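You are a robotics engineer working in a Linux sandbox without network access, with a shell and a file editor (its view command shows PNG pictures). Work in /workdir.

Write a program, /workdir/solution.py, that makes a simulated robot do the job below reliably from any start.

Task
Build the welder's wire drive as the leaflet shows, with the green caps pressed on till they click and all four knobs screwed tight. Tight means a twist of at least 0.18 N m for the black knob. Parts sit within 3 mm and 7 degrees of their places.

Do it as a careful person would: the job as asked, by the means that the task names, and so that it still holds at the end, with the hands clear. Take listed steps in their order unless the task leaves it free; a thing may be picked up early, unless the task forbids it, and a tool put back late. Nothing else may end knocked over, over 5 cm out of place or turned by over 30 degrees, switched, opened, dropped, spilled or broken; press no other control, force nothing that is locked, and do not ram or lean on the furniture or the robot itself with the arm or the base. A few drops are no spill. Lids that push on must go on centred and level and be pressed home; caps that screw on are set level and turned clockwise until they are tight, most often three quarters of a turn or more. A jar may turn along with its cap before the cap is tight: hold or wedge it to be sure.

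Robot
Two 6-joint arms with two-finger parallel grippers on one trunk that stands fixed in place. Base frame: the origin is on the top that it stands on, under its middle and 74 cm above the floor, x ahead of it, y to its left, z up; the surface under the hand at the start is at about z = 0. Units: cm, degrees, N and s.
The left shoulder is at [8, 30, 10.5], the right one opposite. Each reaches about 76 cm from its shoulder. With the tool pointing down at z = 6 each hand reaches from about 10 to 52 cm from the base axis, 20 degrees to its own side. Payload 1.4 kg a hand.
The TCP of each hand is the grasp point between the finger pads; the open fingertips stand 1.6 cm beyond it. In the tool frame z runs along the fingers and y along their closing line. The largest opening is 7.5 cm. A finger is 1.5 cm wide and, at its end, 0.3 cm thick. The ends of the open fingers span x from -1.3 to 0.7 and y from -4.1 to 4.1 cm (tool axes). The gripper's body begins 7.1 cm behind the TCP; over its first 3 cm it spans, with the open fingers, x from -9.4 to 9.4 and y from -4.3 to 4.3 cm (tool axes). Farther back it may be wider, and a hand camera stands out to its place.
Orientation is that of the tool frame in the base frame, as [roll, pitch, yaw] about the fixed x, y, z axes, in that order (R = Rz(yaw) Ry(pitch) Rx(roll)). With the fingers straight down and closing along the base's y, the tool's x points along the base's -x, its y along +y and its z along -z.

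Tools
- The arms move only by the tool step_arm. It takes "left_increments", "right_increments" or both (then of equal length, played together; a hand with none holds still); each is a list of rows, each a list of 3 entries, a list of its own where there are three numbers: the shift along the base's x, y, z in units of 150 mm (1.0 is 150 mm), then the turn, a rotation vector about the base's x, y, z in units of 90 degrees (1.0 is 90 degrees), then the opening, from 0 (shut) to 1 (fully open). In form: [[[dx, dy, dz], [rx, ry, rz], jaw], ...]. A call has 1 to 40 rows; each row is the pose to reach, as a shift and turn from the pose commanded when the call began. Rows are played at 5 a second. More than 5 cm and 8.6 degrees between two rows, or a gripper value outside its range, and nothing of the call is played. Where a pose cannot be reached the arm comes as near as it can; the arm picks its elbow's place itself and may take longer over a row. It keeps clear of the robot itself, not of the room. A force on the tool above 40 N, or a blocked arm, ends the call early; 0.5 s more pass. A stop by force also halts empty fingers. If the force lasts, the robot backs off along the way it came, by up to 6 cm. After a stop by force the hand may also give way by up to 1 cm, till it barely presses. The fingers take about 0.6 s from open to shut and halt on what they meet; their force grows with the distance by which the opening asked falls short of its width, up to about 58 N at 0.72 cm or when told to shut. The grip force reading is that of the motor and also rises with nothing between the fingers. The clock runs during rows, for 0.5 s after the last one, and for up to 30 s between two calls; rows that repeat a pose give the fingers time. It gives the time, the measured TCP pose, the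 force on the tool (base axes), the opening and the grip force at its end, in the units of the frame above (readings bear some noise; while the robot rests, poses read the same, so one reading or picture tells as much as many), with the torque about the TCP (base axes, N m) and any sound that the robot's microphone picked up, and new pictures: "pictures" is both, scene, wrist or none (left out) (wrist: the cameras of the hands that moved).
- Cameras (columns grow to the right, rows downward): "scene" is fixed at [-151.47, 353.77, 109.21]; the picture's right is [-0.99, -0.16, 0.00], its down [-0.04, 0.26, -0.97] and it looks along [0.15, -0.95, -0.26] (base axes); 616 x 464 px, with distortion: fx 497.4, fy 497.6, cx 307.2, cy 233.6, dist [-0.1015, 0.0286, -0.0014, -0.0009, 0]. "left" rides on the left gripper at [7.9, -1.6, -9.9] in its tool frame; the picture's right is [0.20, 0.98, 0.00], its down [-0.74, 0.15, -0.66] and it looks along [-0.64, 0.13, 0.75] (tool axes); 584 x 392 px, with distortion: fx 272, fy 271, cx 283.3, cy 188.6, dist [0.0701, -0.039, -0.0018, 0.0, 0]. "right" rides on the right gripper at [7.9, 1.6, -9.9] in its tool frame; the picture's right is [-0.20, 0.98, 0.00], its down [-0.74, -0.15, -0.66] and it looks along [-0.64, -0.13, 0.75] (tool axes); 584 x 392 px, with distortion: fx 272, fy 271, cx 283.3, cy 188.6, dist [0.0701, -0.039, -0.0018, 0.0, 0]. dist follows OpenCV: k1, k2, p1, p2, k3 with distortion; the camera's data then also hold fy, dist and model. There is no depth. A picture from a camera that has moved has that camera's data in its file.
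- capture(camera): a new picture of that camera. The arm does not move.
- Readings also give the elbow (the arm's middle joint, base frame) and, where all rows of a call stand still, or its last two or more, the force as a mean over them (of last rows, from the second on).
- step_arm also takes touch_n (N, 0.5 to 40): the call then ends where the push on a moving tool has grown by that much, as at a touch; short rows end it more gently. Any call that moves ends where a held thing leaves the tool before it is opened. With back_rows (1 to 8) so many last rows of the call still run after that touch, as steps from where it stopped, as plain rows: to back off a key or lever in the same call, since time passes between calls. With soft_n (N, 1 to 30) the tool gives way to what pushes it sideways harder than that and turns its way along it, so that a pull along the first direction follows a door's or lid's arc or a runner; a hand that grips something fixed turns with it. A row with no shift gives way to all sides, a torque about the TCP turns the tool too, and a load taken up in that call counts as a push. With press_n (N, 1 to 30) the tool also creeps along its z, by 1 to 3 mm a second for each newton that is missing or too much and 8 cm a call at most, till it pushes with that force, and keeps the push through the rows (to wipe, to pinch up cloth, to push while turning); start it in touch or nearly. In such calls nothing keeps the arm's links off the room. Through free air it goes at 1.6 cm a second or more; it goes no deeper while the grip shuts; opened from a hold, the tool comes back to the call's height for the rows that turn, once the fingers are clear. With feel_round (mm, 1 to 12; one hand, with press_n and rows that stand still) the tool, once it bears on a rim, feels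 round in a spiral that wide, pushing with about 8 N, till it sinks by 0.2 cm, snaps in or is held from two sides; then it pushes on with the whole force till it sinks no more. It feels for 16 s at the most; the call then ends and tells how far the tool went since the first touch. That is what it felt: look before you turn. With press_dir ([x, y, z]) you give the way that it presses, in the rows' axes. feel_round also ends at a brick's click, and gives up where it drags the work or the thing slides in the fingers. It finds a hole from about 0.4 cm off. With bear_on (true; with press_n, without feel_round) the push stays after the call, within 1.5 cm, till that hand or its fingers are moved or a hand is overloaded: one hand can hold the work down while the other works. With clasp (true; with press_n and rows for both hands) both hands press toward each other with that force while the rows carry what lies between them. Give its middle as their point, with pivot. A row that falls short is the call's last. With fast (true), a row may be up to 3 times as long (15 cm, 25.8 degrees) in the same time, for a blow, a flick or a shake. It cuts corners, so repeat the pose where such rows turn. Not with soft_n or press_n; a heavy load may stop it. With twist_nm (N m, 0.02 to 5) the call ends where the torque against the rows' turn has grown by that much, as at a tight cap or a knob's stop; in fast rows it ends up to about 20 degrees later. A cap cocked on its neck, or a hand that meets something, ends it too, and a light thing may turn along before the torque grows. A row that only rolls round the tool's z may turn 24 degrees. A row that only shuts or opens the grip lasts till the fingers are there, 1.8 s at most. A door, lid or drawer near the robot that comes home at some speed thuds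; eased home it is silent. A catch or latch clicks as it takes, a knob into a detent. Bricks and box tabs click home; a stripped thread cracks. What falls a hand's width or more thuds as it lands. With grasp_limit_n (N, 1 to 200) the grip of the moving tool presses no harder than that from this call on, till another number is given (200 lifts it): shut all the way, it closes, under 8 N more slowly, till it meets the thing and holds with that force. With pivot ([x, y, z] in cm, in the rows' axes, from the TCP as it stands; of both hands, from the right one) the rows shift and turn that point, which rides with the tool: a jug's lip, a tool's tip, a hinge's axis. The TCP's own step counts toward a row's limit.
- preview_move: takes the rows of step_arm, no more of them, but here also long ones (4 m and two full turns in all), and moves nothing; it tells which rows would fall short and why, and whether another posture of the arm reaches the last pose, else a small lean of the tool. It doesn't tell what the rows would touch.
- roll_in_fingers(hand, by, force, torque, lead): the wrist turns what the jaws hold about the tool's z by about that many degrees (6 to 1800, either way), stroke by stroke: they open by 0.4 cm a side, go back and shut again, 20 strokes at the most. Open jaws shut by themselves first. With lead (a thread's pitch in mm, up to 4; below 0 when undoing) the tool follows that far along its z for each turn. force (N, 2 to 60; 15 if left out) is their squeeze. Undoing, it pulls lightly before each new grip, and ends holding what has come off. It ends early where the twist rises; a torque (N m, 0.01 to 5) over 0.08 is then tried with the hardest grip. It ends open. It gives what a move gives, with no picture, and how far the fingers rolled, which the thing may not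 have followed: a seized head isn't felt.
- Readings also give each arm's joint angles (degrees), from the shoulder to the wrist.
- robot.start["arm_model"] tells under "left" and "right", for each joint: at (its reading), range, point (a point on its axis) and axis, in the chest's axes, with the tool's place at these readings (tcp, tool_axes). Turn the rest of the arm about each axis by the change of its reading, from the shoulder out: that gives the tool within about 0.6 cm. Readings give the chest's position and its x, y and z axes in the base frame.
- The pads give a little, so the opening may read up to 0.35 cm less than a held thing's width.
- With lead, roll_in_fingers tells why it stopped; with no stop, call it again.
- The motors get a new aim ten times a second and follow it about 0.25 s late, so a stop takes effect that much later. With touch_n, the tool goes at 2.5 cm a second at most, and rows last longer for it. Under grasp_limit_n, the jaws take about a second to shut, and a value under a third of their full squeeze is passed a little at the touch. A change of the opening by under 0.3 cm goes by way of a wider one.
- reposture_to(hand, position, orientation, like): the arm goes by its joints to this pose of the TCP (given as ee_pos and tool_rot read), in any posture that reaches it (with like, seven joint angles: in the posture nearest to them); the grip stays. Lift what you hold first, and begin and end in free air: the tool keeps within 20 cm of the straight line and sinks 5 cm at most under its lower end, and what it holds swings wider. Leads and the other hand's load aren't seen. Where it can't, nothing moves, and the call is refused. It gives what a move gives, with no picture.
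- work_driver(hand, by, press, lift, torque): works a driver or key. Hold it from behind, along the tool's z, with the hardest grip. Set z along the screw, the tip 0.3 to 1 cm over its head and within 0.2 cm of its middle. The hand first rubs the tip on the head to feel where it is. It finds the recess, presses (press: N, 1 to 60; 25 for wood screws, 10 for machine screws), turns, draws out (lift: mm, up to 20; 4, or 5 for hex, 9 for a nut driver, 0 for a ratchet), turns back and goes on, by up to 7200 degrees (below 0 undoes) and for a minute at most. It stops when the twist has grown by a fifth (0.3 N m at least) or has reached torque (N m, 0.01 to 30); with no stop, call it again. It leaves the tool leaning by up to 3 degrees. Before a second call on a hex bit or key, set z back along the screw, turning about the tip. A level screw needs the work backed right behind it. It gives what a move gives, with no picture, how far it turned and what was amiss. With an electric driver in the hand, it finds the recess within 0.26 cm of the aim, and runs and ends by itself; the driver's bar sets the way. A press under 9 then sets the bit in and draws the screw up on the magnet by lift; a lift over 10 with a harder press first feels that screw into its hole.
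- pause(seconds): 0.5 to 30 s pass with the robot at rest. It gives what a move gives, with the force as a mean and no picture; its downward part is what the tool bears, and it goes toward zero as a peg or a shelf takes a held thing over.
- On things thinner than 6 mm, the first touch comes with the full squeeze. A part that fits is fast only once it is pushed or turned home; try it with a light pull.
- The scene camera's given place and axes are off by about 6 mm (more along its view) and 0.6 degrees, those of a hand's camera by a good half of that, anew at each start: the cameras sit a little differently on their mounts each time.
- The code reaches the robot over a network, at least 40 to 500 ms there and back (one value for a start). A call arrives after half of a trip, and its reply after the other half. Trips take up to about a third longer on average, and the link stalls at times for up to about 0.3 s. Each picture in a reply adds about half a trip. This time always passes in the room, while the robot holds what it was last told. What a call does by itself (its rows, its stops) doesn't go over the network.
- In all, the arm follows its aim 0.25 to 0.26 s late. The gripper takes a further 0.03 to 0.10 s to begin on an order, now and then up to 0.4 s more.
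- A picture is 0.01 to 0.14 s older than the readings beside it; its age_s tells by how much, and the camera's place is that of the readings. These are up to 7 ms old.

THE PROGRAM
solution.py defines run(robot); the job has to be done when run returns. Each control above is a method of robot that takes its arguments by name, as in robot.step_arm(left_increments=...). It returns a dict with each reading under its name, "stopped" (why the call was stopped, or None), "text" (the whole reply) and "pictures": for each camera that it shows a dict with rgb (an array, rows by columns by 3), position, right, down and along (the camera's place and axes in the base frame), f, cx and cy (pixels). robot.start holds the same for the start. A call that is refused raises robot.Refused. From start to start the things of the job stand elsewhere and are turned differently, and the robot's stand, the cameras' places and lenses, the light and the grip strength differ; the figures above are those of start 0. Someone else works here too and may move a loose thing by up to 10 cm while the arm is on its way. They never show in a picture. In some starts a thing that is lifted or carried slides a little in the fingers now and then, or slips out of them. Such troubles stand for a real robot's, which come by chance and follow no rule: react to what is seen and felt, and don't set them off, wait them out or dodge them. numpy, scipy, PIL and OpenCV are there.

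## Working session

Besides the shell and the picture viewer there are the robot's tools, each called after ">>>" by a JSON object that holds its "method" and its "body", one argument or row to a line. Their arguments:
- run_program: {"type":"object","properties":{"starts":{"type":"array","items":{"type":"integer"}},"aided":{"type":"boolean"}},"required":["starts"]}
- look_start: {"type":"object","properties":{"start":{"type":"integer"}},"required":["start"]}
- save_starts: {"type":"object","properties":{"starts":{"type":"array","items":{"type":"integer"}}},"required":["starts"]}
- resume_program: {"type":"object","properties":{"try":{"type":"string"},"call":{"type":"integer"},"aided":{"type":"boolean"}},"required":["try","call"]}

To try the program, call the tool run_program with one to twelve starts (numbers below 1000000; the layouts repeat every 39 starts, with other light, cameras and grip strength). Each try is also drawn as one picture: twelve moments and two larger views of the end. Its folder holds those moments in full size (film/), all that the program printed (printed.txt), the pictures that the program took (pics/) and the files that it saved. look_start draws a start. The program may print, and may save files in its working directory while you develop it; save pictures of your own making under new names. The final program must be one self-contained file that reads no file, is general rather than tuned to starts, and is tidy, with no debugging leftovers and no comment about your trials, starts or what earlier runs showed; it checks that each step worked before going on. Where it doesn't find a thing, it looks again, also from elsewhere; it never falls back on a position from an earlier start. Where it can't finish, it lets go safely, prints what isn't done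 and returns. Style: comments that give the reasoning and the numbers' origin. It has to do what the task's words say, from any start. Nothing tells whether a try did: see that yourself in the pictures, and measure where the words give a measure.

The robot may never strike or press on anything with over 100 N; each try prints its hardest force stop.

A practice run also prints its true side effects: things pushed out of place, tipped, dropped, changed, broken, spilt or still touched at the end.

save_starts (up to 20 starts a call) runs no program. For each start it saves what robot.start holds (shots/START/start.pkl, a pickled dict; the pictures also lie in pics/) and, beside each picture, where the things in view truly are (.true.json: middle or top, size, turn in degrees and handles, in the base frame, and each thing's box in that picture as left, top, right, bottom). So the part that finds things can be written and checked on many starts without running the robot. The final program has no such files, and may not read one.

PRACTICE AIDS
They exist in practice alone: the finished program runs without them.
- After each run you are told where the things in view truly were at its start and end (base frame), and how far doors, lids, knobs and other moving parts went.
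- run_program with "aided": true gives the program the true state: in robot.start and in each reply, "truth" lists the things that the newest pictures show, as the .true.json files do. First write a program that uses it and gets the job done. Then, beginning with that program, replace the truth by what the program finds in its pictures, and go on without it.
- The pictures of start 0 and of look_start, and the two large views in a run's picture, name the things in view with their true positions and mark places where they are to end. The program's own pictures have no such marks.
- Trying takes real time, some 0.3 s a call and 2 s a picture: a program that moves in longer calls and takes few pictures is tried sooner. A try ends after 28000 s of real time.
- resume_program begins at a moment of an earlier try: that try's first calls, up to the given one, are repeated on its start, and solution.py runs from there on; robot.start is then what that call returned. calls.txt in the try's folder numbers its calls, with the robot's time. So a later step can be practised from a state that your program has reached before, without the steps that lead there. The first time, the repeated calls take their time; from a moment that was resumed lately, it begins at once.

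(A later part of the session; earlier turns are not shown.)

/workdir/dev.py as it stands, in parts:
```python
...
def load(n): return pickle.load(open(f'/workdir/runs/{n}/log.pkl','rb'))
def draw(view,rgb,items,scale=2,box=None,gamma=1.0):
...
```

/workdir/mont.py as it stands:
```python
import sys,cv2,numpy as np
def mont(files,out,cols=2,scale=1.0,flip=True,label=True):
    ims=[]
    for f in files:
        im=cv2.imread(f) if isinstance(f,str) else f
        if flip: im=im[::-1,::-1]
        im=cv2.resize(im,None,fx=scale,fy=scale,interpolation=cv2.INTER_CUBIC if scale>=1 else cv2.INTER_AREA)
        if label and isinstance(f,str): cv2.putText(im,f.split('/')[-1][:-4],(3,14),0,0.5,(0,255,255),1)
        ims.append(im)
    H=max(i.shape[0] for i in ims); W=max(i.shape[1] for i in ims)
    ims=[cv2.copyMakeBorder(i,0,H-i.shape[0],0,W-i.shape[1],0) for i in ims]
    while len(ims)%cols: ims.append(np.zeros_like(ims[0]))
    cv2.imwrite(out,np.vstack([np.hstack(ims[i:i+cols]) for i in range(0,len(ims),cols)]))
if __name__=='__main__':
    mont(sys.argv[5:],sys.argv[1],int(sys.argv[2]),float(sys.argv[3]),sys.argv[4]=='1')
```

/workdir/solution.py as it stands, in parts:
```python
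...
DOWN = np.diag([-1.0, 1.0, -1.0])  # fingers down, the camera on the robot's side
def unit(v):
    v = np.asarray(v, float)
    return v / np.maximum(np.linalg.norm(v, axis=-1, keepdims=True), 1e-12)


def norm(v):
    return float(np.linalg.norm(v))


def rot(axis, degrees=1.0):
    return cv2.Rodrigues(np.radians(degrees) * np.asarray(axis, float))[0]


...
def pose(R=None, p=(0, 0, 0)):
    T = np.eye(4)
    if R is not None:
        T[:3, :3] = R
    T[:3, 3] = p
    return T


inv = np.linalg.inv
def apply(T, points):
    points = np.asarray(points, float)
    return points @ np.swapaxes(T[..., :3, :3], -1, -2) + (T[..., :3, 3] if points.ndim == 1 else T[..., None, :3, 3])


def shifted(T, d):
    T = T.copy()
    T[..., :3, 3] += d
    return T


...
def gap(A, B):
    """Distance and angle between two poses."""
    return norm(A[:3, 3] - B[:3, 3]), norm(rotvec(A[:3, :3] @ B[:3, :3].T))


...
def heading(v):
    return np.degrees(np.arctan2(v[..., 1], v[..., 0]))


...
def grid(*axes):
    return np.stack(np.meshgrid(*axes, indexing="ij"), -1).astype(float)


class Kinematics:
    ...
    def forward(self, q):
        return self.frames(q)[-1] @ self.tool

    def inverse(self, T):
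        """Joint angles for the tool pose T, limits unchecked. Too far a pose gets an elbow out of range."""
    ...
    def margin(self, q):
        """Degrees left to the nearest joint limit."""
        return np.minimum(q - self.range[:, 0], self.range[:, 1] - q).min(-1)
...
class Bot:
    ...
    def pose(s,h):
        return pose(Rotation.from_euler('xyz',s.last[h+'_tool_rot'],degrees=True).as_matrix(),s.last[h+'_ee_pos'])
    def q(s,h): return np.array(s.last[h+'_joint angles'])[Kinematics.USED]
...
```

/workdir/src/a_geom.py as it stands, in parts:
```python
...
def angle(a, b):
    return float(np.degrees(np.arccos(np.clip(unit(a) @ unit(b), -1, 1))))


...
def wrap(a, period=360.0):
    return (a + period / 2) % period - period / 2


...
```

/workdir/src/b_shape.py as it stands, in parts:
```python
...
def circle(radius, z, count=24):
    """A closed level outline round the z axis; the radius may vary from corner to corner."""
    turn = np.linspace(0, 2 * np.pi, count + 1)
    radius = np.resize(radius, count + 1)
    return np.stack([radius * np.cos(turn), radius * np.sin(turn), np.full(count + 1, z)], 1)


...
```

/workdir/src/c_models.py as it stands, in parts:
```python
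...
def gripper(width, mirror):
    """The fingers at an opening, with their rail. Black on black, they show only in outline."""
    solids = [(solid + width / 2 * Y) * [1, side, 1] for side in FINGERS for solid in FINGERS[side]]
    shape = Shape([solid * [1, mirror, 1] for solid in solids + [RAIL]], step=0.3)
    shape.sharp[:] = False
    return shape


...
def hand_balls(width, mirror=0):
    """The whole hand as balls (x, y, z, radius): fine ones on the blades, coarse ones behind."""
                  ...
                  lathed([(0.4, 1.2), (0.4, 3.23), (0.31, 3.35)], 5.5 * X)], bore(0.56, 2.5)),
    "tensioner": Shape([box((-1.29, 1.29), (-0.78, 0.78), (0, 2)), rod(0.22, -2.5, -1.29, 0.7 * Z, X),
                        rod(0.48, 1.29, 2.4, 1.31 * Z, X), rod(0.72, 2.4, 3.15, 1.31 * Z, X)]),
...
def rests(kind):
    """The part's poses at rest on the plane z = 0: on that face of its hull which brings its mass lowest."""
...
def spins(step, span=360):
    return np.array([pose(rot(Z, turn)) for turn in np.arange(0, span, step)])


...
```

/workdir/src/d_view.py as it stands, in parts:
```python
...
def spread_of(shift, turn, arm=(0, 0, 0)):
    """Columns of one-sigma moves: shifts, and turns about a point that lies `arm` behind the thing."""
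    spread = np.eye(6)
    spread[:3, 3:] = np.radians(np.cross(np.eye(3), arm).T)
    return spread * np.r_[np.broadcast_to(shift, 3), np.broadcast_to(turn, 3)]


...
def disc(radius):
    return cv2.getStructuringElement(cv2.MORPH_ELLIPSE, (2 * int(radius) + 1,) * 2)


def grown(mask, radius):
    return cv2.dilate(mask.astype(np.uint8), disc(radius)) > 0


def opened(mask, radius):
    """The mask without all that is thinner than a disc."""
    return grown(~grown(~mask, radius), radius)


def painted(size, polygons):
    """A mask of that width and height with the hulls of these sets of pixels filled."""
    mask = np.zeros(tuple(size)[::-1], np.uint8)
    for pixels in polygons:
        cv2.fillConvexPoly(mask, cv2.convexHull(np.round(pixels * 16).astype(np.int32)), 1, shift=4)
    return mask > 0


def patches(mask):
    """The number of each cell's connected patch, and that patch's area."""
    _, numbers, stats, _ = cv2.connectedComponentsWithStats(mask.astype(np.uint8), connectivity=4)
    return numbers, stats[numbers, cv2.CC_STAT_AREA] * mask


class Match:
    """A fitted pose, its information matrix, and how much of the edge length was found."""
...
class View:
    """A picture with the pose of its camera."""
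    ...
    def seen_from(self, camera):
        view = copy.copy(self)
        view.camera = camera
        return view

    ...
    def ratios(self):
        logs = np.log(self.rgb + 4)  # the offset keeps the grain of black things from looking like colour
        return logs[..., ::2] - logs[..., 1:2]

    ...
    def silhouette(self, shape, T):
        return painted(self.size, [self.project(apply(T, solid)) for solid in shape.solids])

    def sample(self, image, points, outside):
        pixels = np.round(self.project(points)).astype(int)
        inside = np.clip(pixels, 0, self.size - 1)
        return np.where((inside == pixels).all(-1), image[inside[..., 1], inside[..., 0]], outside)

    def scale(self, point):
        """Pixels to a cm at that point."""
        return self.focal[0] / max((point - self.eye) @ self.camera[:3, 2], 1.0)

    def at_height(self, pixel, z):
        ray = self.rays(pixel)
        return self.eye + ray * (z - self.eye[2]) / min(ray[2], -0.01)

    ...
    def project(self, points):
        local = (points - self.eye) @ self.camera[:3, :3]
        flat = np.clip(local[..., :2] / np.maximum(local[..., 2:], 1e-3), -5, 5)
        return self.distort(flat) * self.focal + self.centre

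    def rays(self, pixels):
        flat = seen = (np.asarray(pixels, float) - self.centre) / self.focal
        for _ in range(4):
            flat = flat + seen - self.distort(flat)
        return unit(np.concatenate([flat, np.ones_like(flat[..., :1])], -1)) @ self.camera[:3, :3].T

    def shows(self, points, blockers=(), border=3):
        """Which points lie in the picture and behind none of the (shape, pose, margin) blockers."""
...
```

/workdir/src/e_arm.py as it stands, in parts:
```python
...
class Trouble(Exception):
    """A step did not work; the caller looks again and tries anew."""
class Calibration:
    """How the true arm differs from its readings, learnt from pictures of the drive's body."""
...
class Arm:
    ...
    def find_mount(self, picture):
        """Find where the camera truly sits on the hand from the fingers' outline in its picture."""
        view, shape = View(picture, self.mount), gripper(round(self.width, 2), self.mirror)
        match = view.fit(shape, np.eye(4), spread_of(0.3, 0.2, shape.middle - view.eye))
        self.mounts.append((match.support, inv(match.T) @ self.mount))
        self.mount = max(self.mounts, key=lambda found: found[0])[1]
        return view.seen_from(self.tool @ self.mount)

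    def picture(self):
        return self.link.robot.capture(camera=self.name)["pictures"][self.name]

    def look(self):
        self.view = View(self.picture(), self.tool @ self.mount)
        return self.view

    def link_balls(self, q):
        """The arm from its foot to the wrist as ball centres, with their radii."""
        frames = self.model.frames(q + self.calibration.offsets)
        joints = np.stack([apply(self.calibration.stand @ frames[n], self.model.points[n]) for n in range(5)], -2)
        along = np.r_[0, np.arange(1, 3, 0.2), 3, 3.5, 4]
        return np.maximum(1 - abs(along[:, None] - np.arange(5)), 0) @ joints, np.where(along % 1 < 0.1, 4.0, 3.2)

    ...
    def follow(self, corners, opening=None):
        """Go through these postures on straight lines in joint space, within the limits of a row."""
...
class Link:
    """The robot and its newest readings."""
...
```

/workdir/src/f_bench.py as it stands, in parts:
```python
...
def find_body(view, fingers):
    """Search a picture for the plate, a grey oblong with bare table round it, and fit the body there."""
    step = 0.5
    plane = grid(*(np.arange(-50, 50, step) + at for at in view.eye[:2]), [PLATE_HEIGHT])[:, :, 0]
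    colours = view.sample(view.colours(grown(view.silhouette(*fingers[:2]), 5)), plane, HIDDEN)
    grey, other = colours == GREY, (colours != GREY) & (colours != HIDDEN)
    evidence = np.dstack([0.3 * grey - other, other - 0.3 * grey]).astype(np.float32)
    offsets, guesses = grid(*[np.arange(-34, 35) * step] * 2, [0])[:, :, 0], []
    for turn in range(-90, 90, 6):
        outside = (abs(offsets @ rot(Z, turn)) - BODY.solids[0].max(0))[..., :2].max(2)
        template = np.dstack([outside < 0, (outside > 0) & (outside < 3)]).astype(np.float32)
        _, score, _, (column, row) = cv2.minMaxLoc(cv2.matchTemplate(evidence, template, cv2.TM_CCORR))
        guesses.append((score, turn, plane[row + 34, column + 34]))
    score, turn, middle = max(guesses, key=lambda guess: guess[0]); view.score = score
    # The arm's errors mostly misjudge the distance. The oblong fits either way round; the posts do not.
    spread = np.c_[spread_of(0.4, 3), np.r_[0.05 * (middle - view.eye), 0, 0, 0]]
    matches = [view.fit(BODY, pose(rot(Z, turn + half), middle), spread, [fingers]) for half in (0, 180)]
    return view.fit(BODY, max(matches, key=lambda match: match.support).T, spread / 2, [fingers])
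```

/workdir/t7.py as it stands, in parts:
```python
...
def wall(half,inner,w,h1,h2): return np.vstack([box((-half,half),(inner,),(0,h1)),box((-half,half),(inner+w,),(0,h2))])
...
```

```bash
cd /workdir && cat > src/f_find.py <<'EOF'


# ----------------------------------------------------------------------------
# Finding things in a picture: first by colour and silhouette, then exactly by their edges.
# ----------------------------------------------------------------------------
# The colours of each family of look-alikes, with its kinds.
FAMILIES = (((BLUE,), ("arm",)), ((RED,), ("tensioner",)), ((GREEN,), ("cap",)),
            ((YELLOW, ORANGE, BRASS), ("yellow", "orange", "pinion")), ((GREY,), ("gear", "steel", "roller", "knob")))
FAMILY = {kind: family for family in FAMILIES for kind in family[1]}
COLOURED = {"arm": 2, "tensioner": 1}  # these have bare metal or black after so many solids


class Part:
    """A part at the pose T, last measured from `distance` away."""

    def __init__(self, kind, T, distance=0.0, score=1.0):
        self.kind, self.T, self.distance, self.score = kind, T, distance, score
        self.failures = 0

    @property
    def shape(self):
        return SHAPES[self.kind]

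    @property
    def middle(self):
        return apply(self.T, self.shape.middle)

    @property
    def rest(self):
        return int(np.argmax(rests(self.kind)[:, 2, :3] @ self.T[2, :3]))


def find_body(view, fingers):
    """Search a picture for the plate, a grey oblong with bare table round it, and fit the body there."""
    step = 0.5
    plane = grid(*(np.arange(-50, 50, step) + at for at in view.eye[:2]), [PLATE_HEIGHT])[:, :, 0]
    colours = view.sample(view.colours(grown(view.silhouette(*fingers[:2]), 5)), plane, HIDDEN)
    grey, other = colours == GREY, (colours != GREY) & (colours != HIDDEN)
    evidence = (0.3 * grey - other).astype(np.float32)
    offsets, guesses = grid(*[np.arange(-34, 35) * step] * 2, [0])[:, :, 0], []
    for turn in range(-90, 90, 6):
        outside = (abs(offsets @ rot(Z, turn)) - BODY.solids[0].max(0))[..., :2].max(2)
        template = np.where(outside < 0, 1, -1.0 * (outside < 3)).astype(np.float32)
        _, score, _, (column, row) = cv2.minMaxLoc(cv2.matchTemplate(evidence, template, cv2.TM_CCORR))
        guesses.append((score, turn, plane[row + 34, column + 34]))
    score, turn, middle = max(guesses, key=lambda guess: guess[0])
    if score < 560:  # a whole plate scores 1400; the corner of a larger grey thing gets a third of that
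        return Match(None)
    # The arm's errors mostly misjudge the distance. The oblong fits either way round; the posts do not.
    spread = np.c_[spread_of(0.4, 3), np.r_[0.05 * (middle - view.eye), 0, 0, 0]]
    matches = [view.fit(BODY, pose(rot(Z, turn + half), middle), spread, [fingers]) for half in (0, 180)]
    return view.fit(BODY, max(matches, key=lambda match: match.support).T, spread / 2, [fingers])


def family_mask(colours, family):
    """The pixels of a family's colours, with bores, inserts and highlights filled in."""
    mask = np.isin(colours, family[0])
    return opened(mask | (patches(~mask)[1] < 900), 1) & (colours != HIDDEN)


def thick_points(mask):
    """The middles of a mask's blobs with their half thickness in pixels, the thickest first."""
    depth = cv2.distanceTransform(np.pad(mask, 1).astype(np.uint8), cv2.DIST_L2, 5)[1:-1, 1:-1]
    rows, columns = np.nonzero((depth >= cv2.dilate(depth, disc(6))) & (depth > 2.5))
    points = []
    for n in np.argsort(-depth[rows, columns]):
        pixel = np.array([columns[n], rows[n]], float)
        if all(norm(pixel - other) > 1.5 * half for other, half in points):
            points.append((pixel, depth[rows[n], columns[n]]))
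    return points


class Window:
    """The surroundings of a blob at 8 pixels a cm, to slide silhouettes over."""

    HALF = 68  # pixels; enough for the longest part, found at its very end

    def __init__(self, view, colours, own, pixel, point):
        self.view, self.pixel, self.zoom = view, pixel, 8 / view.scale(point)
        layers = np.dstack([own, own | (colours == GREY), colours != HIDDEN]).astype(np.float32)
        warp = np.c_[self.zoom * np.eye(2), self.HALF - self.zoom * pixel]
        own, solid, shown = cv2.warpAffine(layers, warp, (2 * self.HALF + 1,) * 2).transpose(2, 0, 1)
        self.hits, self.shown = np.dstack([own, solid]), shown
        self.evidence = np.dstack([2 * own - shown, 2 * solid - shown, -own])

    def overlap(self, kind, T):
        """Slide a part, at its height, to where it covers the blob best: overlap over union, and that pose."""
        view, shape = self.view, SHAPES[kind]
        middle = apply(T, shape.middle)
        polygons = [(view.project(apply(T, solid)) - view.project(middle)) * self.zoom for solid in shape.solids]
        play = int(8 * (1 if kind in ROUND else 0.7 * shape.radius))
        half = min(int(abs(np.vstack(polygons)).max()) + 5, self.HALF - play)
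        count = COLOURED.get(kind, len(polygons))
        coloured, plain = (painted([2 * half + 1] * 2, [pixels + half for pixels in group])
                           for group in (polygons[:count], polygons[count:]))
        whole = coloured | plain
        template = np.dstack([coloured & ~plain, plain, grown(whole, 4) & ~whole]).astype(np.float32)
        first, last = self.HALF - half - play, self.HALF + half + play + 1
        _, net, _, shift = cv2.minMaxLoc(cv2.matchTemplate(self.evidence[first:last, first:last], template, cv2.TM_CCORR))
        under = tuple(slice(first + n, first + n + len(whole)) for n in shift[::-1])
        hits = np.sum(self.hits[under] * template[..., :2])
        found = view.at_height(self.pixel + (np.array(shift) - play) / self.zoom, middle[2])
        return hits / max(2 * hits - net, 0.7 * whole.sum()), shifted(T, found - middle)


def looks_like(view, kind, T, own):
    """Whether the hue at that pose suits the kind: it tells apart kinds of much the same silhouette."""
    if kind in ("yellow", "orange", "pinion"):
        red, blue = np.median(view.ratios[own & view.silhouette(SHAPES[kind], T)], 0)
        return (red > -0.47 * blue) == (kind == "orange")
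    if kind in ("roller", "knob") and abs(T[2, 2]) > 0.7:
        ring = apply(T, circle(0.47, 2 * SHAPES[kind].middle[2] * (T[2, 2] > 0)))
        brass = np.quantile(view.sample(view.ratios[..., 1], ring, 0), 0.7) < -0.14  # the knob's threaded insert
        return brass == (kind == "knob")
    return True
EOF
cat > src/g_bench.py <<'EOF'


# ----------------------------------------------------------------------------
# The bench: a map of the bare table, the drive's body and the parts.
# ----------------------------------------------------------------------------
BOARD_HEIGHT = 0.9
CELL = 0.4
CELLS = grid(np.arange(-40, 85, CELL), np.arange(-110, 110, CELL), [0])[:, :, 0]


def depth_in(mask):
    """How far each cell lies inside the mask, in cm; below 0 outside."""
    inside, outside = (cv2.distanceTransform(side.astype(np.uint8), cv2.DIST_L2, 5) for side in (mask, ~mask))
    return CELL * np.clip(np.where(mask, inside - 0.5, 0.5 - outside), -200, 200)


def cells_round(points):
    """The cells in the hull of these points."""
    return painted(CELLS.shape[1::-1], [(points - CELLS[0, 0])[:, 1::-1] / CELL])


def cell_of(points):
    index = np.clip(np.round((points - CELLS[0, 0])[..., :2] / CELL), 0, np.array(CELLS.shape[:2]) - 1).astype(int)
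    return index[..., 0], index[..., 1]


class Floor:
    """What has been seen of the table. Whatever has not been seen bare is taken for an obstacle."""

    def __init__(self):
        self.mat, self.wood, self.looked = np.zeros((3, *CELLS.shape[:2]), np.float32)
        self.bare = np.zeros(CELLS.shape[:2], bool)
        self.board = self.blocked = self.tall = self.beyond = depth_in(self.bare)

    def enter(self, view, colours):
        strong = grown(opened((colours > GREY) & (colours < HIDDEN), 4), 8)  # fringes of these may pass for wood
        bare = opened(colours <= WOOD, 3) & ~strong
        colours = np.where(bare | (colours == HIDDEN), colours, GREY)
        distance = np.linalg.norm(CELLS - view.eye, axis=2)
        near = (distance < 60) & ((CELLS - view.eye) @ view.camera[:3, 2] > 0.55 * distance)
        low, high = (view.sample(colours, CELLS[near] + z * Z, HIDDEN) for z in (0, BOARD_HEIGHT))
        weight = (35 / distance[near]) ** 4  # near pictures are both sharper and better placed
        self.mat[near] += weight * ((low == MAT) | (high == MAT))
        self.wood[near] += weight * ((low == WOOD) & (high == WOOD))
        self.looked[near] += np.minimum(weight, 1.5) * (low != HIDDEN)
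        self.bare[near] |= low <= WOOD

    def digest(self, home, explained):
        """Turn the votes into distance maps. `home` is the robot's own room; `explained` cells bear known things."""
        numbers, areas = patches(opened(self.wood > self.mat, 2))
        board = np.zeros_like(self.bare)
        for number in np.unique(numbers[areas * CELL ** 2 > 25]):
            board |= cells_round(CELLS[numbers == number])
        self.board = depth_in(opened(board & (self.wood >= self.mat), 1))
        free = self.bare | explained
        free = patches(free)[1] * CELL ** 2 > 100
        self.blocked = depth_in(opened(~free, 3))
        self.tall = depth_in(opened(~(free | home), 3))
        self.beyond = depth_in(~cells_round(CELLS[free | home]))

    def height(self, point):
        return BOARD_HEIGHT * (self.board[cell_of(point)] > 0)

    def above_ground(self, points):
        return np.minimum(points[..., 2], np.maximum(-self.board[cell_of(points)], points[..., 2] - BOARD_HEIGHT))

    def from_obstacles(self, points):
        """The distance to all unknown ground, which is taken to rise from its rim at 60 degrees, like the leaflet.

        In the robot's own room nothing is taller than 11 cm, or the hands could not have started there.
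        Beyond all the table seen there may be a wall.
        """
        cell, z = cell_of(points), points[..., 2]
        low, tall = (np.maximum(-depth[cell], 0.5 * (z - 1.5) - 0.87 * depth[cell]) for depth in (self.blocked, self.tall))
        return np.minimum(np.minimum(np.maximum(low, z - 11), tall), -self.beyond[cell])


class Bench:
    def __init__(self, arms):
        self.arms, self.floor = arms, Floor()
        self.body, self.loose, self.built = None, [], []

    def things(self, but=None):
        """The (shape, pose) of all known things."""
        body = [] if self.body is None else [(BODY, self.body), (HOUSING, self.body)]
        return body + [(part.shape, part.T) for part in self.loose + self.built if part is not but]

    def blockers(self, arm, view, but=None):
        return [arm.fingers(view)] + [(shape, T, -0.05) for shape, T in self.things(but)]

    def digest(self):
        # The robot's room reaches as far as its hands stand at the start, and as wide as they are when rolled.
        home = np.vstack([apply(arm.calibration.stand, arm.model.base + box((-35, 44), (-12, 12), [0])) for arm in self.arms])
        explained = cells_round(apply(self.body, box((-11, 13), (-13, 13), [0])))
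        for part in self.loose:
            explained |= cells_round(part.middle + circle(part.shape.radius + 0.8, 0))
        self.floor.digest(cells_round(home), explained)

    def robot_balls(self, arm):
        """What this arm could meet of the robot: its own foot, the other arm and the mast behind and between them."""
        other = self.arms[arm is self.arms[0]]
        mast = (arm.base + other.base) / 2 - 6 * X + np.arange(3, 60, 4)[:, None] * Z
        return np.vstack([np.c_[arm.link_balls(arm.aim)][:2], np.c_[other.link_balls(other.aim)], np.c_[mast, [3.5] * len(mast)]])

    def clearance(self, arm, points, but=None, reach=4.0):
        """The distance from each point to all but the ground, exact up to `reach`."""
        flat = points.reshape(-1, 3)
        clear = self.floor.from_obstacles(flat)
        low, high = flat.min(0), flat.max(0)
        for ball in self.robot_balls(arm):
            if norm(np.clip(ball[:3], low, high) - ball[:3]) < ball[3] + reach:
                clear = np.minimum(clear, np.linalg.norm(flat - ball[:3], axis=1) - ball[3])
        for shape, T in self.things(but):
            middle = apply(T, shape.middle)
            if norm(np.clip(middle, low, high) - middle) < shape.radius + reach:
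                local = apply(inv(T), flat)
                near = (abs(local - shape.middle) < shape.corners.max(0) - shape.middle + reach).all(1)
                clear[near] = np.minimum(clear[near], shape.distance(local[near]))
        return clear.reshape(points.shape[:-1])

    def ground(self, view, pixel, height):
        """Where a pixel's ray meets something `height` above the plate, a board or the table, and that level."""
        on_plate = view.at_height(pixel, PLATE_HEIGHT + height)
        if (abs(apply(inv(self.body), on_plate)) < BODY.solids[0].max(0))[:2].all():
            return on_plate, PLATE_HEIGHT
        level = self.floor.height(view.at_height(pixel, BOARD_HEIGHT / 2 + height))
        return view.at_height(pixel, level + height), level

    def lies(self, view, pixel, kind):
        """All ways in which such a part can lie at that pixel: flat, or tipped over the edge of a board."""
        shape = SHAPES[kind]
        for rest in rests(kind):
            height = apply(rest, shape.middle)[2]
            point, level = self.ground(view, pixel, height)
            stands = [pose(None, point - height * Z)]
            if level < PLATE_HEIGHT and abs(self.floor.board[cell_of(point)] + shape.radius / 2) < shape.radius / 2 + 0.8:
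                around = circle(1.5, 0, 8)[:-1]
                tip = rot(unit(np.cross(self.floor.board[cell_of(point + around)] @ around, Z)), min(42 / shape.radius, 28))
                stands.append(pose(tip, view.at_height(pixel, height + 0.5) - height * tip[:, 2]))
            step = 360 if kind in ROUND and abs(rest[2, 2]) > 0.9 else 15
            for stand in stands:
                yield from stand @ spins(step, 180 if kind == "orange" and abs(rest[2, 2]) > 0.9 else 360) @ rest

    def measure(self, arm, view, part, but=None, shift=0.2, turn=7.0):
        """Fit a part's edges. Its distance is the most doubtful; it can lean only at a board's edge or on the body."""
        uneven = abs(self.floor.board[cell_of(part.middle)]) < part.shape.radius + 0.8 or part.middle[2] > 5
        lean = turn if uneven else 1.0
        spread = np.c_[spread_of(shift, (lean, lean, turn)), np.r_[0.3 * unit(part.middle - view.eye), 0, 0, 0]]
        return view.fit(part.shape, part.T, spread, self.blockers(arm, view, but or part))

    def identify(self, arm, view, colours, own, pixel, kinds, known):
        """The part that best explains the blob at a pixel, or None."""
        point, _ = self.ground(view, pixel, 0.8)
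        window, distance = Window(view, colours, own, pixel, point), norm(point - view.eye)
        guesses = []
        for kind in kinds:
            for T in self.lies(view, pixel, kind):
                score, T = window.overlap(kind, T)
                guesses.append(Part(kind, T, distance, score - 0.02 * (T[2, 2] < 0.999)))
        guesses.sort(key=lambda part: -part.score)
        best = []
        for part in itertools.takewhile(lambda part: part.score > max(0.6, guesses[0].score - 0.12), guesses):
            fresh = all(other.kind != part.kind or gap(other.T, part.T)[1] > (5 if part.kind in ROUND else 50) for other in best)
            if fresh and len(best) < 5 and looks_like(view, part.kind, part.T, own):
                best.append(part)
        if distance < 30:  # from farther off the edges run together
            for part in best:
                match = self.measure(arm, view, part, known)
                part.T, part.score = match.T, part.score + match.support - 0.4
        return max((part for part in best if part.score > 0.64), key=lambda part: part.score, default=None)

    def notice(self, arm, view, held=None, anew=None):
        """Bring the map and the loose parts up to date from a picture. The part `anew` is measured in any case."""
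        hidden = view.silhouette(*arm.fingers(view)[:2])
        for part in self.built + [held] * (held is not None):
            hidden |= view.silhouette(part.shape, part.T)
        on_body = view.colours(grown(hidden, 5))
        body = grown(view.silhouette(BODY, self.body) | view.silhouette(HOUSING, self.body), 3)
        on_table = np.where(body & (on_body == GREY), HIDDEN, on_body)
        self.floor.enter(view, on_table)
        self.digest()
        taken = np.zeros_like(hidden)
        for family in FAMILIES:
            colours = on_table if GREY in family[0] else on_body
            own = family_mask(colours, family) & ~taken
            for part in [part for part in self.loose if part.kind in family[1]]:
                area = view.silhouette(part.shape, part.T)
                shown = view.shows(apply(part.T, part.shape.corners), [(BULK, self.body, 0)]).mean()
                if shown < 0.8 or np.mean(colours[area] != HIDDEN) < 0.7:
                    continue
                distance = norm(part.middle - view.eye)
                if distance < 1.3 * part.distance + 15 and own[grown(area, 3)].mean() < 0.08:
                    self.loose.remove(part)
                elif distance > 0.8 * part.distance and own[area].mean() > 0.45 and part is not anew:
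                    taken |= grown(area, 2)
            for pixel, half in thick_points(own):
                point, level = self.ground(view, pixel, 0.8)
                radius = half / view.scale(point)
                around = view.sample(colours, point + circle(1.5 * radius + 0.8, 0), HIDDEN)
                if (taken[int(pixel[1]), int(pixel[0])] or norm(point - view.eye) > 52 or not 0.35 < radius < 3.3
                        or level < PLATE_HEIGHT and np.mean(around <= WOOD) < 0.3):
                    continue
                known = min((part for part in self.loose if part.kind in family[1]
                             and norm(np.cross(part.middle - point, view.rays(pixel))) < part.shape.radius + 0.7),
                            key=lambda part: norm(part.middle - point), default=None)
                found = self.identify(arm, view, colours, own, pixel, family[1], known)
                if found:
                    taken |= grown(view.silhouette(found.shape, found.T), 2)
                    if known is None:
                        self.loose.append(found)
                    elif found.distance < 1.2 * known.distance or known is anew or norm(found.middle - known.middle) > 1.5:
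                        known.kind, known.T, known.distance, known.score = found.kind, found.T, found.distance, found.score
        self.digest()
EOF
rm -f src/f_bench.py
cat > src/h_ways.py <<'EOF'


# ----------------------------------------------------------------------------
# Planning: ways through free air, and places to look from.
# ----------------------------------------------------------------------------
def free_room(bench, arm, postures, width, load=None):
    """The least clearance of forearm, hand and load (points in the tool's frame) in each posture."""
    balls = hand_balls(round(width), arm.mirror)
    if load is not None:
        balls = np.vstack([balls, np.c_[load, np.zeros(len(load))]])
    links, radii = arm.link_balls(postures)
    points = np.concatenate([apply(arm.calibration.forward(postures), balls[:, :3]), links[:, -6:]], 1)
    clear = np.minimum(bench.clearance(arm, points, reach=8), bench.floor.above_ground(points))
    return (clear - np.r_[balls[:, 3], radii[-6:]]).min(1)


def plan_way(bench, arm, end, width, load=None, room=2.5):
    """The corners of a short way to a posture that keeps `room` from everything, except near its ends.

    The wrist cannot keep the fingers upright high above the table, so the way rises at the shoulder.
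    """
    start, rise = arm.aim, -np.eye(6)[1]
    ways = [[start + a * rise, end + b * rise, end] for a, b in sorted(itertools.product((0, 7, 15, 26), repeat=2), key=sum)]
    for a, b, drawn_in in itertools.product((7, 18), (7, 18), ((10, 65, 80), (-15, 60, 65))):
        ways.append([start + a * rise, *(np.r_[q[0], drawn_in, 90, q[5] / 2] for q in (start, end)), end + b * rise, end])
    shortfalls = []
    for way in ways:
        postures = np.vstack([np.linspace(a, b, int(abs((b - a) / [3, 3, 3, 6, 6, 12]).max()) + 2)
                              for a, b in zip([start] + way, way)])
        clear, tips = free_room(bench, arm, postures, width, load), arm.model.forward(postures)[:, :3, 3]
        wanted = np.min([clear[n] - 0.4 + 0.25 * np.linalg.norm(tips - tips[n], axis=1) for n in (0, -1)], 0)
        shortfalls.append((np.minimum(wanted, room) - clear).max() + 99 * (arm.model.margin(np.array(way[1:])).min() < 0))
        if shortfalls[-1] <= 0:
            return way
    if min(shortfalls) > 0.6 * room:
        raise Trouble(f"no free way for the {arm.name} arm")
    return ways[np.argmin(shortfalls)]


def viewpoints(bench, arm, points, weights, distances, chance, room=3.0):
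    """Random free postures that look at these points, with how well each sees each point (0 for not at all)."""
    count = 1500
    aims = points[chance.choice(len(points), count, p=weights / weights.sum())]
    leans = np.c_[heading(aims - arm.base), -chance.uniform(-10, 55, count), chance.normal(0, 12, count)]
    tools = np.tile(np.eye(4), (count, 1, 1))
    tools[:, :3, :3] = (Rotation.from_euler("ZYX", leans, degrees=True).as_matrix() @ DOWN
                        @ Rotation.from_rotvec(np.outer(chance.uniform(-115, 115, count), Z), degrees=True).as_matrix())
    # The aim goes into that half of the picture which the fingers leave free.
    ahead = apply(arm.mount, np.outer(chance.uniform(*distances, count), unit((0, -0.22, 1))))
    tools[:, :3, 3] = aims - apply(tools, ahead[:, None])[:, 0]
    postures = arm.calibration.inverse(tools)
    steep = unit(apply(tools, arm.mount[:3, 3]) - aims)[:, 2] > 0.55
    chosen = np.flatnonzero((arm.model.margin(postures) > 4) & steep)[:120]
    if len(chosen):
        chosen = chosen[free_room(bench, arm, postures[chosen], arm.opening) > room][:50]
    fingers = gripper(round(arm.opening), arm.mirror), np.eye(4)
    free = ~grown(np.pad(arm.view.seen_from(arm.mount).silhouette(*fingers)[1:-1, 1:-1], 1, constant_values=True), 14)
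    result = []
    for n in chosen:
        view = arm.view.seen_from(tools[n] @ arm.mount)
        shown = view.sample(free, points, False) & view.shows(points, [(BULK, bench.body, 0)])
        result.append((postures[n], shown * np.minimum(distances[0] * 1.3 / np.linalg.norm(points - view.eye, axis=1), 1) ** 3))
    return result
EOF
cat > src/j_job.py <<'EOF'


# ----------------------------------------------------------------------------
# The robot at the bench: getting its bearings and searching.
# ----------------------------------------------------------------------------
PARK = np.array([0, -29, 84, 50, 90, 0.0])  # joint angles with the hand high up and drawn in
KIT = {"pinion": 1, "gear": 2, "arm": 2, "tensioner": 2, "yellow": 2, "orange": 1, "steel": 2, "roller": 2, "cap": 2, "knob": 4}


class Scout:
    def __init__(self, robot):
        self.link = Link(robot)
        self.bench = Bench([Arm(self.link, name) for name in ("right", "left")])
        self.arms = []  # those that are calibrated
        self.chance = np.random.default_rng(0)

    def travel(self, arm, posture, opening=None, load=None):
        """Go to a posture through free air, with the other arm out of the way."""
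        for other in self.bench.arms:
            if other is not arm and abs(other.aim - PARK).max() > 5:
                other.follow(plan_way(self.bench, other, PARK, other.width))
        room = 2.5 if arm in self.arms else 4.0
        if not arm.follow(plan_way(self.bench, arm, posture, max(arm.width, opening or 0), load, room), opening):
            raise Trouble(f"the {arm.name} arm was stopped on its way: {self.link.reply['stopped']}")

    def locate_body(self):
        """Swing each hand over the table in front of the robot until the body shows."""
        arms = self.bench.arms
        for arm in arms:
            arm.follow([arm.aim - 20 * np.eye(6)[1], PARK], 3.5)
            arm.find_mount(arm.picture())
        for lean, swings in (15, (0, 30, 55)), (30, (42, 15, -15)), (15, (70, 42, 15, -15)):
            for arm in arms:
                for inward in swings:
                    turn = rot(Z, inward * arm.mirror)
                    T = pose(turn @ rot(Y, -lean) @ DOWN, arm.base + turn @ (20, 0, 17 + lean / 5))
                    self.travel(arm, arm.model.inverse(T), 7.5)
                    view = arm.look()
                    match = find_body(view, arm.fingers(view))
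                    if match.support > 0.42:
                        middle = view.at_height(view.project(match.T[:3, 3]), PLATE_HEIGHT)
                        self.bench.body = pose(rot(Z, heading(match.T[:3, 0])), middle)
                        self.learn(arm, view, match)
                        return arm
        raise Trouble("the drive's body is nowhere to be seen")

    def learn(self, arm, view, match):
        """The body stands still, so where it seems to be tells where the camera truly is."""
        body = self.bench.body
        view.camera = body @ inv(match.T) @ view.camera
        arm.calibration.learn(arm.joints, view.camera @ inv(arm.mount), apply(body, BODY.middle), match.information)

    def calibrate(self, arm):
        """Look at the body in postures as unlike as can be. An arm that cannot get near enough stays unused."""
        bench, sightings = self.bench, arm.calibration.sightings
        points = apply(bench.body, BODY.points[BODY.points[:, 2] > -0.2][::12]) + 0.3 * Z
        arm.opening, tried = 7.5, [PARK]
        for _ in range(10):
            bench.digest()
            tried.append(arm.aim)
            options = viewpoints(bench, arm, points, np.ones(len(points)), (20, 42), self.chance, 3 if len(sightings) > 2 else 6)
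            if not options or len(sightings) >= 6:
                break
            self.travel(arm, max(options, key=lambda option: option[1].mean() ** 0.5 * np.mean(option[1] > 0) ** 2 * min(
                norm((option[0] - q) * [1, 1, 1, 1, 1, 0.3]) for q in tried))[0])
            view = arm.look()
            fingers = arm.fingers(view)
            match = view.fit(BODY, bench.body, spread_of(0.5, 2, bench.body[:3, 3] - view.eye), [fingers])
            if match.support < 0.42 or not sightings:
                match = find_body(view, fingers)
            if match.support > 0.38 and np.less(gap(match.T, bench.body), (15, 20)).all():
                self.learn(arm, view, match)
                if len(sightings) > 3:
                    bench.notice(arm, view)
        if len(sightings) > 3:
            self.arms.append(arm)

    def look_at(self, points, weights, distances):
        """Take the picture that shows most of these points. Gives the weight that it should show."""
        options = []
        for arm in self.arms:
            arm.opening = 0.5  # nearly shut fingers hide the least
            for posture, quality in viewpoints(self.bench, arm, points, weights, distances, self.chance):
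                options.append((quality @ weights / (1 + abs(posture - arm.aim).max() / 400), arm, posture))
        for gain, arm, posture in sorted(options, key=lambda option: -option[0])[:3]:
            try:
                self.travel(arm, posture, 0.5)
            except Trouble:
                continue
            self.bench.notice(arm, arm.look())
            return gain
        return 0.0

    def search(self):
        """Look at more of the table in reach that has not been seen bare, and whose cover is not a known thing."""
        floor = self.bench.floor
        reach = np.min([np.linalg.norm(CELLS - arm.base, axis=2) for arm in self.arms], 0)
        beside = np.linalg.norm(CELLS - self.bench.body[:3, 3], axis=2)
        interest = ((floor.blocked > 0) * (reach < 72) * (CELLS[..., 0] > -3) * np.exp(-np.maximum(floor.blocked, 0) / 12)
                    / (1 + (beside / 50) ** 8) / (1 + floor.looked) ** 3)[::4, ::4]
        wanted = interest > 0.01 * interest.max()
        return self.look_at(CELLS[::4, ::4][wanted] + Z, interest[wanted], (26, 42))

    def missing(self):
        have = [part.kind for part in self.bench.loose + self.bench.built]
        return [kind for kind, count in KIT.items() if have.count(kind) < count]

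    def get_bearings(self):
        first = self.locate_body()
        for arm in sorted(self.bench.arms, key=lambda arm: arm is not first):
            self.calibrate(arm)
        for _ in range(30):
            if not self.missing():
                break
            self.search()
EOF
cat > src/x_dev.py <<'EOF'


import pickle, time, os, traceback
NAME={'white drive gear':'gear','brass pinion':'pinion','grooved steel roller':'steel','black pressure roller':'roller','green axle cap':'cap','black knob':'knob','blue pressure arm':'arm','red tensioner':'tensioner','yellow wire guide':'yellow','orange middle guide':'orange'}
np.set_printoptions(precision=2,suppress=True,linewidth=200)
cv2.setNumThreads(1)
class Spy:
    """records calls, pictures and truth"""
    def __init__(s,robot):
        s.r=robot; s.start=robot.start; s.Refused=robot.Refused; s.f=open('rec.pkl','wb'); s.txt=open('log.txt','w',buffering=1); s.n=0; s.last=robot.start; s.truth=robot.start.get('truth'); s.npic=0
        pickle.dump(('start',{},robot.start),s.f)
    def __getattr__(s,name):
        def call(**kw):
            o=getattr(s.r,name)(**kw); s.n+=1; s.truth=o.get('truth') or s.truth
            if name!='capture': s.last=o
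            else: s.npic+=1
            c=dict(o); c['pictures']={h:{**p,'rgb':cv2.imencode('.png',p['rgb'],[cv2.IMWRITE_PNG_COMPRESSION,1])[1]} for h,p in (o.get('pictures') or {}).items()}
            pickle.dump((name,kw,c),s.f); s.f.flush()
            extra=[l for l in o['text'].split('\n') if not l.startswith(('left_','right_','time','chest','left joints','right joints'))]
            if name!='capture' and (extra or o['stopped']): log('   >>',o['stopped'],'|',' | '.join(extra))
            return o
        return call
    def note(s,tag,data): pickle.dump(('note',tag,data),s.f)
def log(*a): print(f"{SPY.n} {SPY.last['time']:.0f}s c{time.process_time():.0f}",*a,file=SPY.txt)
def spy(robot):
    global SPY
    SPY=Spy(robot); old=Bench.notice
    def notice(self,arm,view,*a,**k):
        r=old(self,arm,view,*a,**k)
        SPY.note('notice',dict(n=SPY.n,h=arm.name,camera=view.camera,mount=arm.mount,w=arm.width,body=self.body,stands=[x.calibration.stand for x in self.arms],loose=[(p.kind,p.T,p.distance,p.score) for p in self.loose],built=[(p.kind,p.T) for p in self.built]))
        return r
    Bench.notice=notice
    return SPY
def save_map(bench,name='map.png'):
    f=bench.floor; im=np.zeros((*f.bare.shape,3),'uint8'); im[f.bare]=(70,110,70); im[f.board>0]=(80,140,180); im[f.blocked>0]=(90,90,90); im[f.tall>0]=(60,60,140); im[f.beyond>0]=(30,30,60)
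    for sh,T in bench.things(): im[cells_round(apply(T,sh.corners))]=(255,255,255)
    cv2.imwrite(name,im[70:][::-1,::-1])
EOF
cat > src/x_run10.py <<'EOF'
def run(robot):
    s=Scout(spy(robot))
    try: s.get_bearings()
    except Exception: log(traceback.format_exc()); print('EXC')
    log([a.name for a in s.arms],s.missing(),len(s.bench.loose),SPY.npic)
    for a in s.bench.arms: log(a.calibration.state*Calibration.SPREAD,[round(m[0],2) for m in a.mounts])
    save_map(s.bench)
EOF
cat > mk.sh <<'EOF'
#!/bin/sh
cd /workdir; (printf "import os\nos.environ['OMP_NUM_THREADS']=os.environ['OPENBLAS_NUM_THREADS']='1'\n"; cat src/[a-w]_*.py src/x_dev.py "$@") > solution.py
EOF
chmod +x mk.sh; ./mk.sh src/x_run10.py; df -h . | tail -1
```

```text
/dev/vda        252G  2.4G   79G   3% /
```

>>> {"method": "run_program", "body": {
  "starts": [3],
  "aided": true
}}

```text
start 3: the program ran to its end; ended at 171 s after 57 calls; force stops 0; side effects: none; picture: runs/010_start3/film.png
truly, at the start (base frame, cm): white drive gear middle [19.5, 15.5, 1.2], turned -58.0 degrees; grooved steel roller middle [28.3, 26.2, 0.6], turned -109.0 degrees; blue pressure arm middle [48.9, -8.7, 1.7], turned -94.0 degrees; red tensioner middle [41.4, 12.0, 1.9], turned 159.0 degrees; blue pressure arm middle [43.6, -51.3, 2.3], turned -60.0 degrees; black pressure roller middle [52.1, -54.7, 0.6], turned 34.0 degrees; brass pinion middle [17.6, 7.2, 1.2], turned 58.0 degrees; orange middle guide middle [46.8, -22.0, 1.4], turned -37.0 degrees; black knob middle [47.5, 13.0, 1.8], turned -42.0 degrees; green axle cap middle [30.9, -41.2, 1.6], turned 117.0 degrees; black knob middle [48.4, -17.0, 0.9], turned -117.0 degrees; drive parts board middle [34.1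, -39.3, 0.5], turned -85.0 degrees; wire drive body middle [33.5, -15.0, 4.9], turned -90.0 degrees; contact tip box middle [53.5, 40.0, 1.4], turned -90.0 degrees; drive parts board middle [34.5, 10.0, 0.5], turned -90.0 degrees; gas nozzle box middle [61.5, 40.0, 1.8], turned -90.0 degrees
truly, at the end (base frame, cm): white drive gear middle [19.5, 15.5, 1.2], turned -58.0 degrees; grooved steel roller middle [28.3, 26.2, 0.6], turned -109.0 degrees; blue pressure arm middle [48.9, -8.7, 1.7], turned -94.0 degrees; brass pinion middle [17.6, 7.2, 1.2], turned 58.0 degrees; orange spatter blanket middle [24.5, 58.9, 2.3], its own corners [[22.6, 60.0, 0.1], [19.7, 45.6, 2.7], [24.0, 57.9, 6.7], [31.9, 74.5, 0.6]], 24% lying open; contact tip box middle [53.5, 40.0, 1.4], turned -90.0 degrees; drive parts board middle [34.5, 10.0, 0.5], turned -90.0 degrees; gas nozzle box middle [61.5, 40.0, 1.8], turned -90.0 degrees; blanket weight middle [32.4, 78.5, 2.3], turned -90.0 degrees; blanket weight middle [25.1, 79.3, 2.3], turned -90.0 degrees; blanket weight middle [17.9, 78.5, 2.3], turned -90.0 degrees; wire drive body middle [33.5, -15.0, 4.9], turned -90.0 degrees; drive parts board middle [34.1, -39.3, 0.5], turned -85.0 degrees
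```

```bash
cd /workdir && cat runs/010_start3/log.txt
```

```text
57 171s c35 ['right', 'left'] [] 32 24
57 171s c35 [-0.15 -0.    0.36  0.36  1.13 -0.98  0.04  0.01  0.32 -0.06 -0.03 -0.01  0.07  0.05 -0.27 -0.02  0.91  1.11  0.05 -0.35 -0.73 -0.39] [0.59, 0.73]
57 171s c35 [ 0.1   0.61  0.92  2.6   0.86 -0.19 -0.   -0.01 -0.16 -0.28 -0.07  0.03 -0.    0.16 -0.21 -0.01  2.32  0.94  0.04  0.77 -1.13 -0.24] [0.66, 0.72]
```

```bash
cd /workdir && cat >> dev.py <<'EOF'
NAME={'white drive gear':'gear','brass pinion':'pinion','grooved steel roller':'steel','black pressure roller':'roller','green axle cap':'cap','black knob':'knob','blue pressure arm':'arm','red tensioner':'tensioner','yellow wire guide':'yellow','orange middle guide':'orange'}
def rec(run):
    f=open(f'/workdir/runs/{run}/rec.pkl','rb'); calls=[]; notes=[]
    while True:
        try: r=pickle.load(f)
        except Exception: break
        (notes if r[0]=='note' else calls).append(r)
    return calls,notes
def pic_of(call):
    p=dict(next(iter(call[2]['pictures'].values())))
    if p['rgb'].ndim<3: p['rgb']=cv2.imdecode(p['rgb'],1)
    return p
class Fake:
    def __init__(s,start): s.start=start
def true_body(calls):
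    return pose(None,(31.75,[t['centre'][1] for c in calls for t in c[2].get('truth') or [] if t['name']=='wire drive body'][0],6.25))
def runs(*pats): return [os.path.basename(p) for pat in pats for p in sorted(glob.glob(f'/workdir/runs/{pat}'),key=lambda p:(p.split('start')[0],int(p.split('start')[1])))]
def crop(v,pic,point,cm,items=(),size=200,text=None):
    c=v.project(point); R=max(int(cm*v.scale(point)),8); c=np.clip(np.round(c),R-290,np.array([584,392])+290-R)
    im=cv2.resize(draw(v,pic['rgb'],items,size/2/R,(*(c-R),*(c+R)),.75),(size,size))
    if text:
        for i,t in enumerate(text.split('\n')): cv2.putText(im,t,(2,12+13*i),0,.42,(0,0,0),3); cv2.putText(im,t,(2,12+13*i),0,.42,(0,255,255),1)
    return im
EOF
cat > replay.py <<'EOF'
from dev import *
from multiprocessing import Pool
cv2.setNumThreads(1)
def one(run):
    calls,notes=rec(run); s=Scout(Fake(calls[0][2])); b=s.bench; truth={}; src={}; t0=time.process_time(); views=[]
    for _,tag,d in notes:
        if tag!='notice': continue
        if d['built']: break
        s.link.reply=[c[2] for c in calls[:d['n']+1] if c[0]!='capture'][-1]; b.body=d['body']
        for a,st in zip(b.arms,d['stands']): a.calibration.stand=st; a.aim=a.joints
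        a=[a for a in b.arms if a.name==d['h']][0]; a.mount=d['mount']; p=pic_of(calls[d['n']]); v=View(p,d['camera'])
        old={id(x):x.T for x in b.loose}; b.notice(a,v); views.append((d['n'],d['camera'],a.fingers(v)))
        for x in b.loose:
            if old.get(id(x)) is not x.T: src[id(x)]=views[-1]
    W=b.body@inv(true_body(calls))
    for c in calls[:views[-1][0]+1]:
        for t in c[2].get('truth') or []:
            if t['name'] in NAME: truth[tuple(t['centre'])]=t
    out=[]; ims=[]; used=set(); errs=[]
    def show(x,text):
        n,cam,f=src[id(x)]; p=pic_of(calls[n]); v=View(p,cam); ims.append(crop(v,p,x.middle,4.5,[(x.shape,x.T,[],(255,0,255))],text=f'{run[9:]}#{n} {x.kind}/{x.rest} d{x.distance:.0f} s{x.score:.2f}\n{text}'))
    for x in b.loose:
        c,t=min(truth.items(),key=lambda i:norm(apply(W,i[0])-x.middle)); e=norm(apply(W,c)-x.middle)
        if e>3.5 or c in used: out.append('false:'+x.kind); show(x,'false'); continue
        used.add(c); errs.append(e); k=NAME[t['name']]; tilt=angle(x.T[:3,2],Z); tt=t['tilt']
        if k in('gear','steel','roller'): tt=min(tt,180-tt)
        dy=0 if k in ROUND or tt>45 else abs(wrap(heading(x.T[:3,0])-t['yaw']-90*(k=='tensioner'),180 if k=='orange' else 360))
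        if k!=x.kind or abs(tilt-tt)>30 or dy>25: out.append(f'wrong:{k}'); show(x,f'is {k} t{tt:.0f} dy{dy:.0f}')
    for c,t in truth.items():
        if c not in used:
            out.append('miss:'+NAME[t['name']]); P=apply(W,c); v0=a.view
            V=[(norm(P-cam[:3,3]),n,cam) for n,cam,f in views if v0.seen_from(cam).shows(P[None],[f,(BULK,b.body,0)],10)[0]]
            if V: dd,n,cam=min(V,key=lambda x:x[0]); p=pic_of(calls[n]); ims.append(crop(View(p,cam),p,P,4.5,text=f"{run[9:]}#{n} miss {NAME[t['name']]} d{dd:.0f}"))
    print(run,len(truth),'views',len(views),f'cpu {time.process_time()-t0:.0f} err {np.median(errs):.1f} {max(errs):.1f}',*out,flush=True)
    f=b.floor; im=np.zeros((*f.bare.shape,3),'uint8'); im[f.bare]=(70,110,70); im[f.board>0]=(80,140,180); im[f.blocked>0]=(90,90,90); im[f.tall>0]=(60,60,140); im[f.beyond>0]=(30,30,60)
    for sh,T in b.things(): im[cells_round(apply(T,sh.corners))]=(255,255,255)
    return ims,np.ascontiguousarray(im[70:][::-1,::-1])
if __name__=='__main__':
    R=Pool(2).map(one,runs(*sys.argv[1:]),1); ims=sum((r[0] for r in R),[])
    if ims: mont(ims[:40],'pics/m.png',8,1,False)
    mont([r[1] for r in R][:12],'pics/maps.png',min(3,len(R)),1,False)
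EOF
rm -f pics/m.png; python replay.py '010*'
```

```text
010_start3 20 views 16 cpu 24 err 0.7 1.9 wrong:orange wrong:pinion wrong:gear wrong:roller false:knob false:knob false:pinion wrong:roller wrong:steel false:knob false:knob false:arm wrong:knob false:tensioner false:tensioner false:orange false:gear wrong:tensioner false:gear false:orange false:orange false:orange false:roller false:roller miss:tensioner miss:knob miss:knob miss:knob
```

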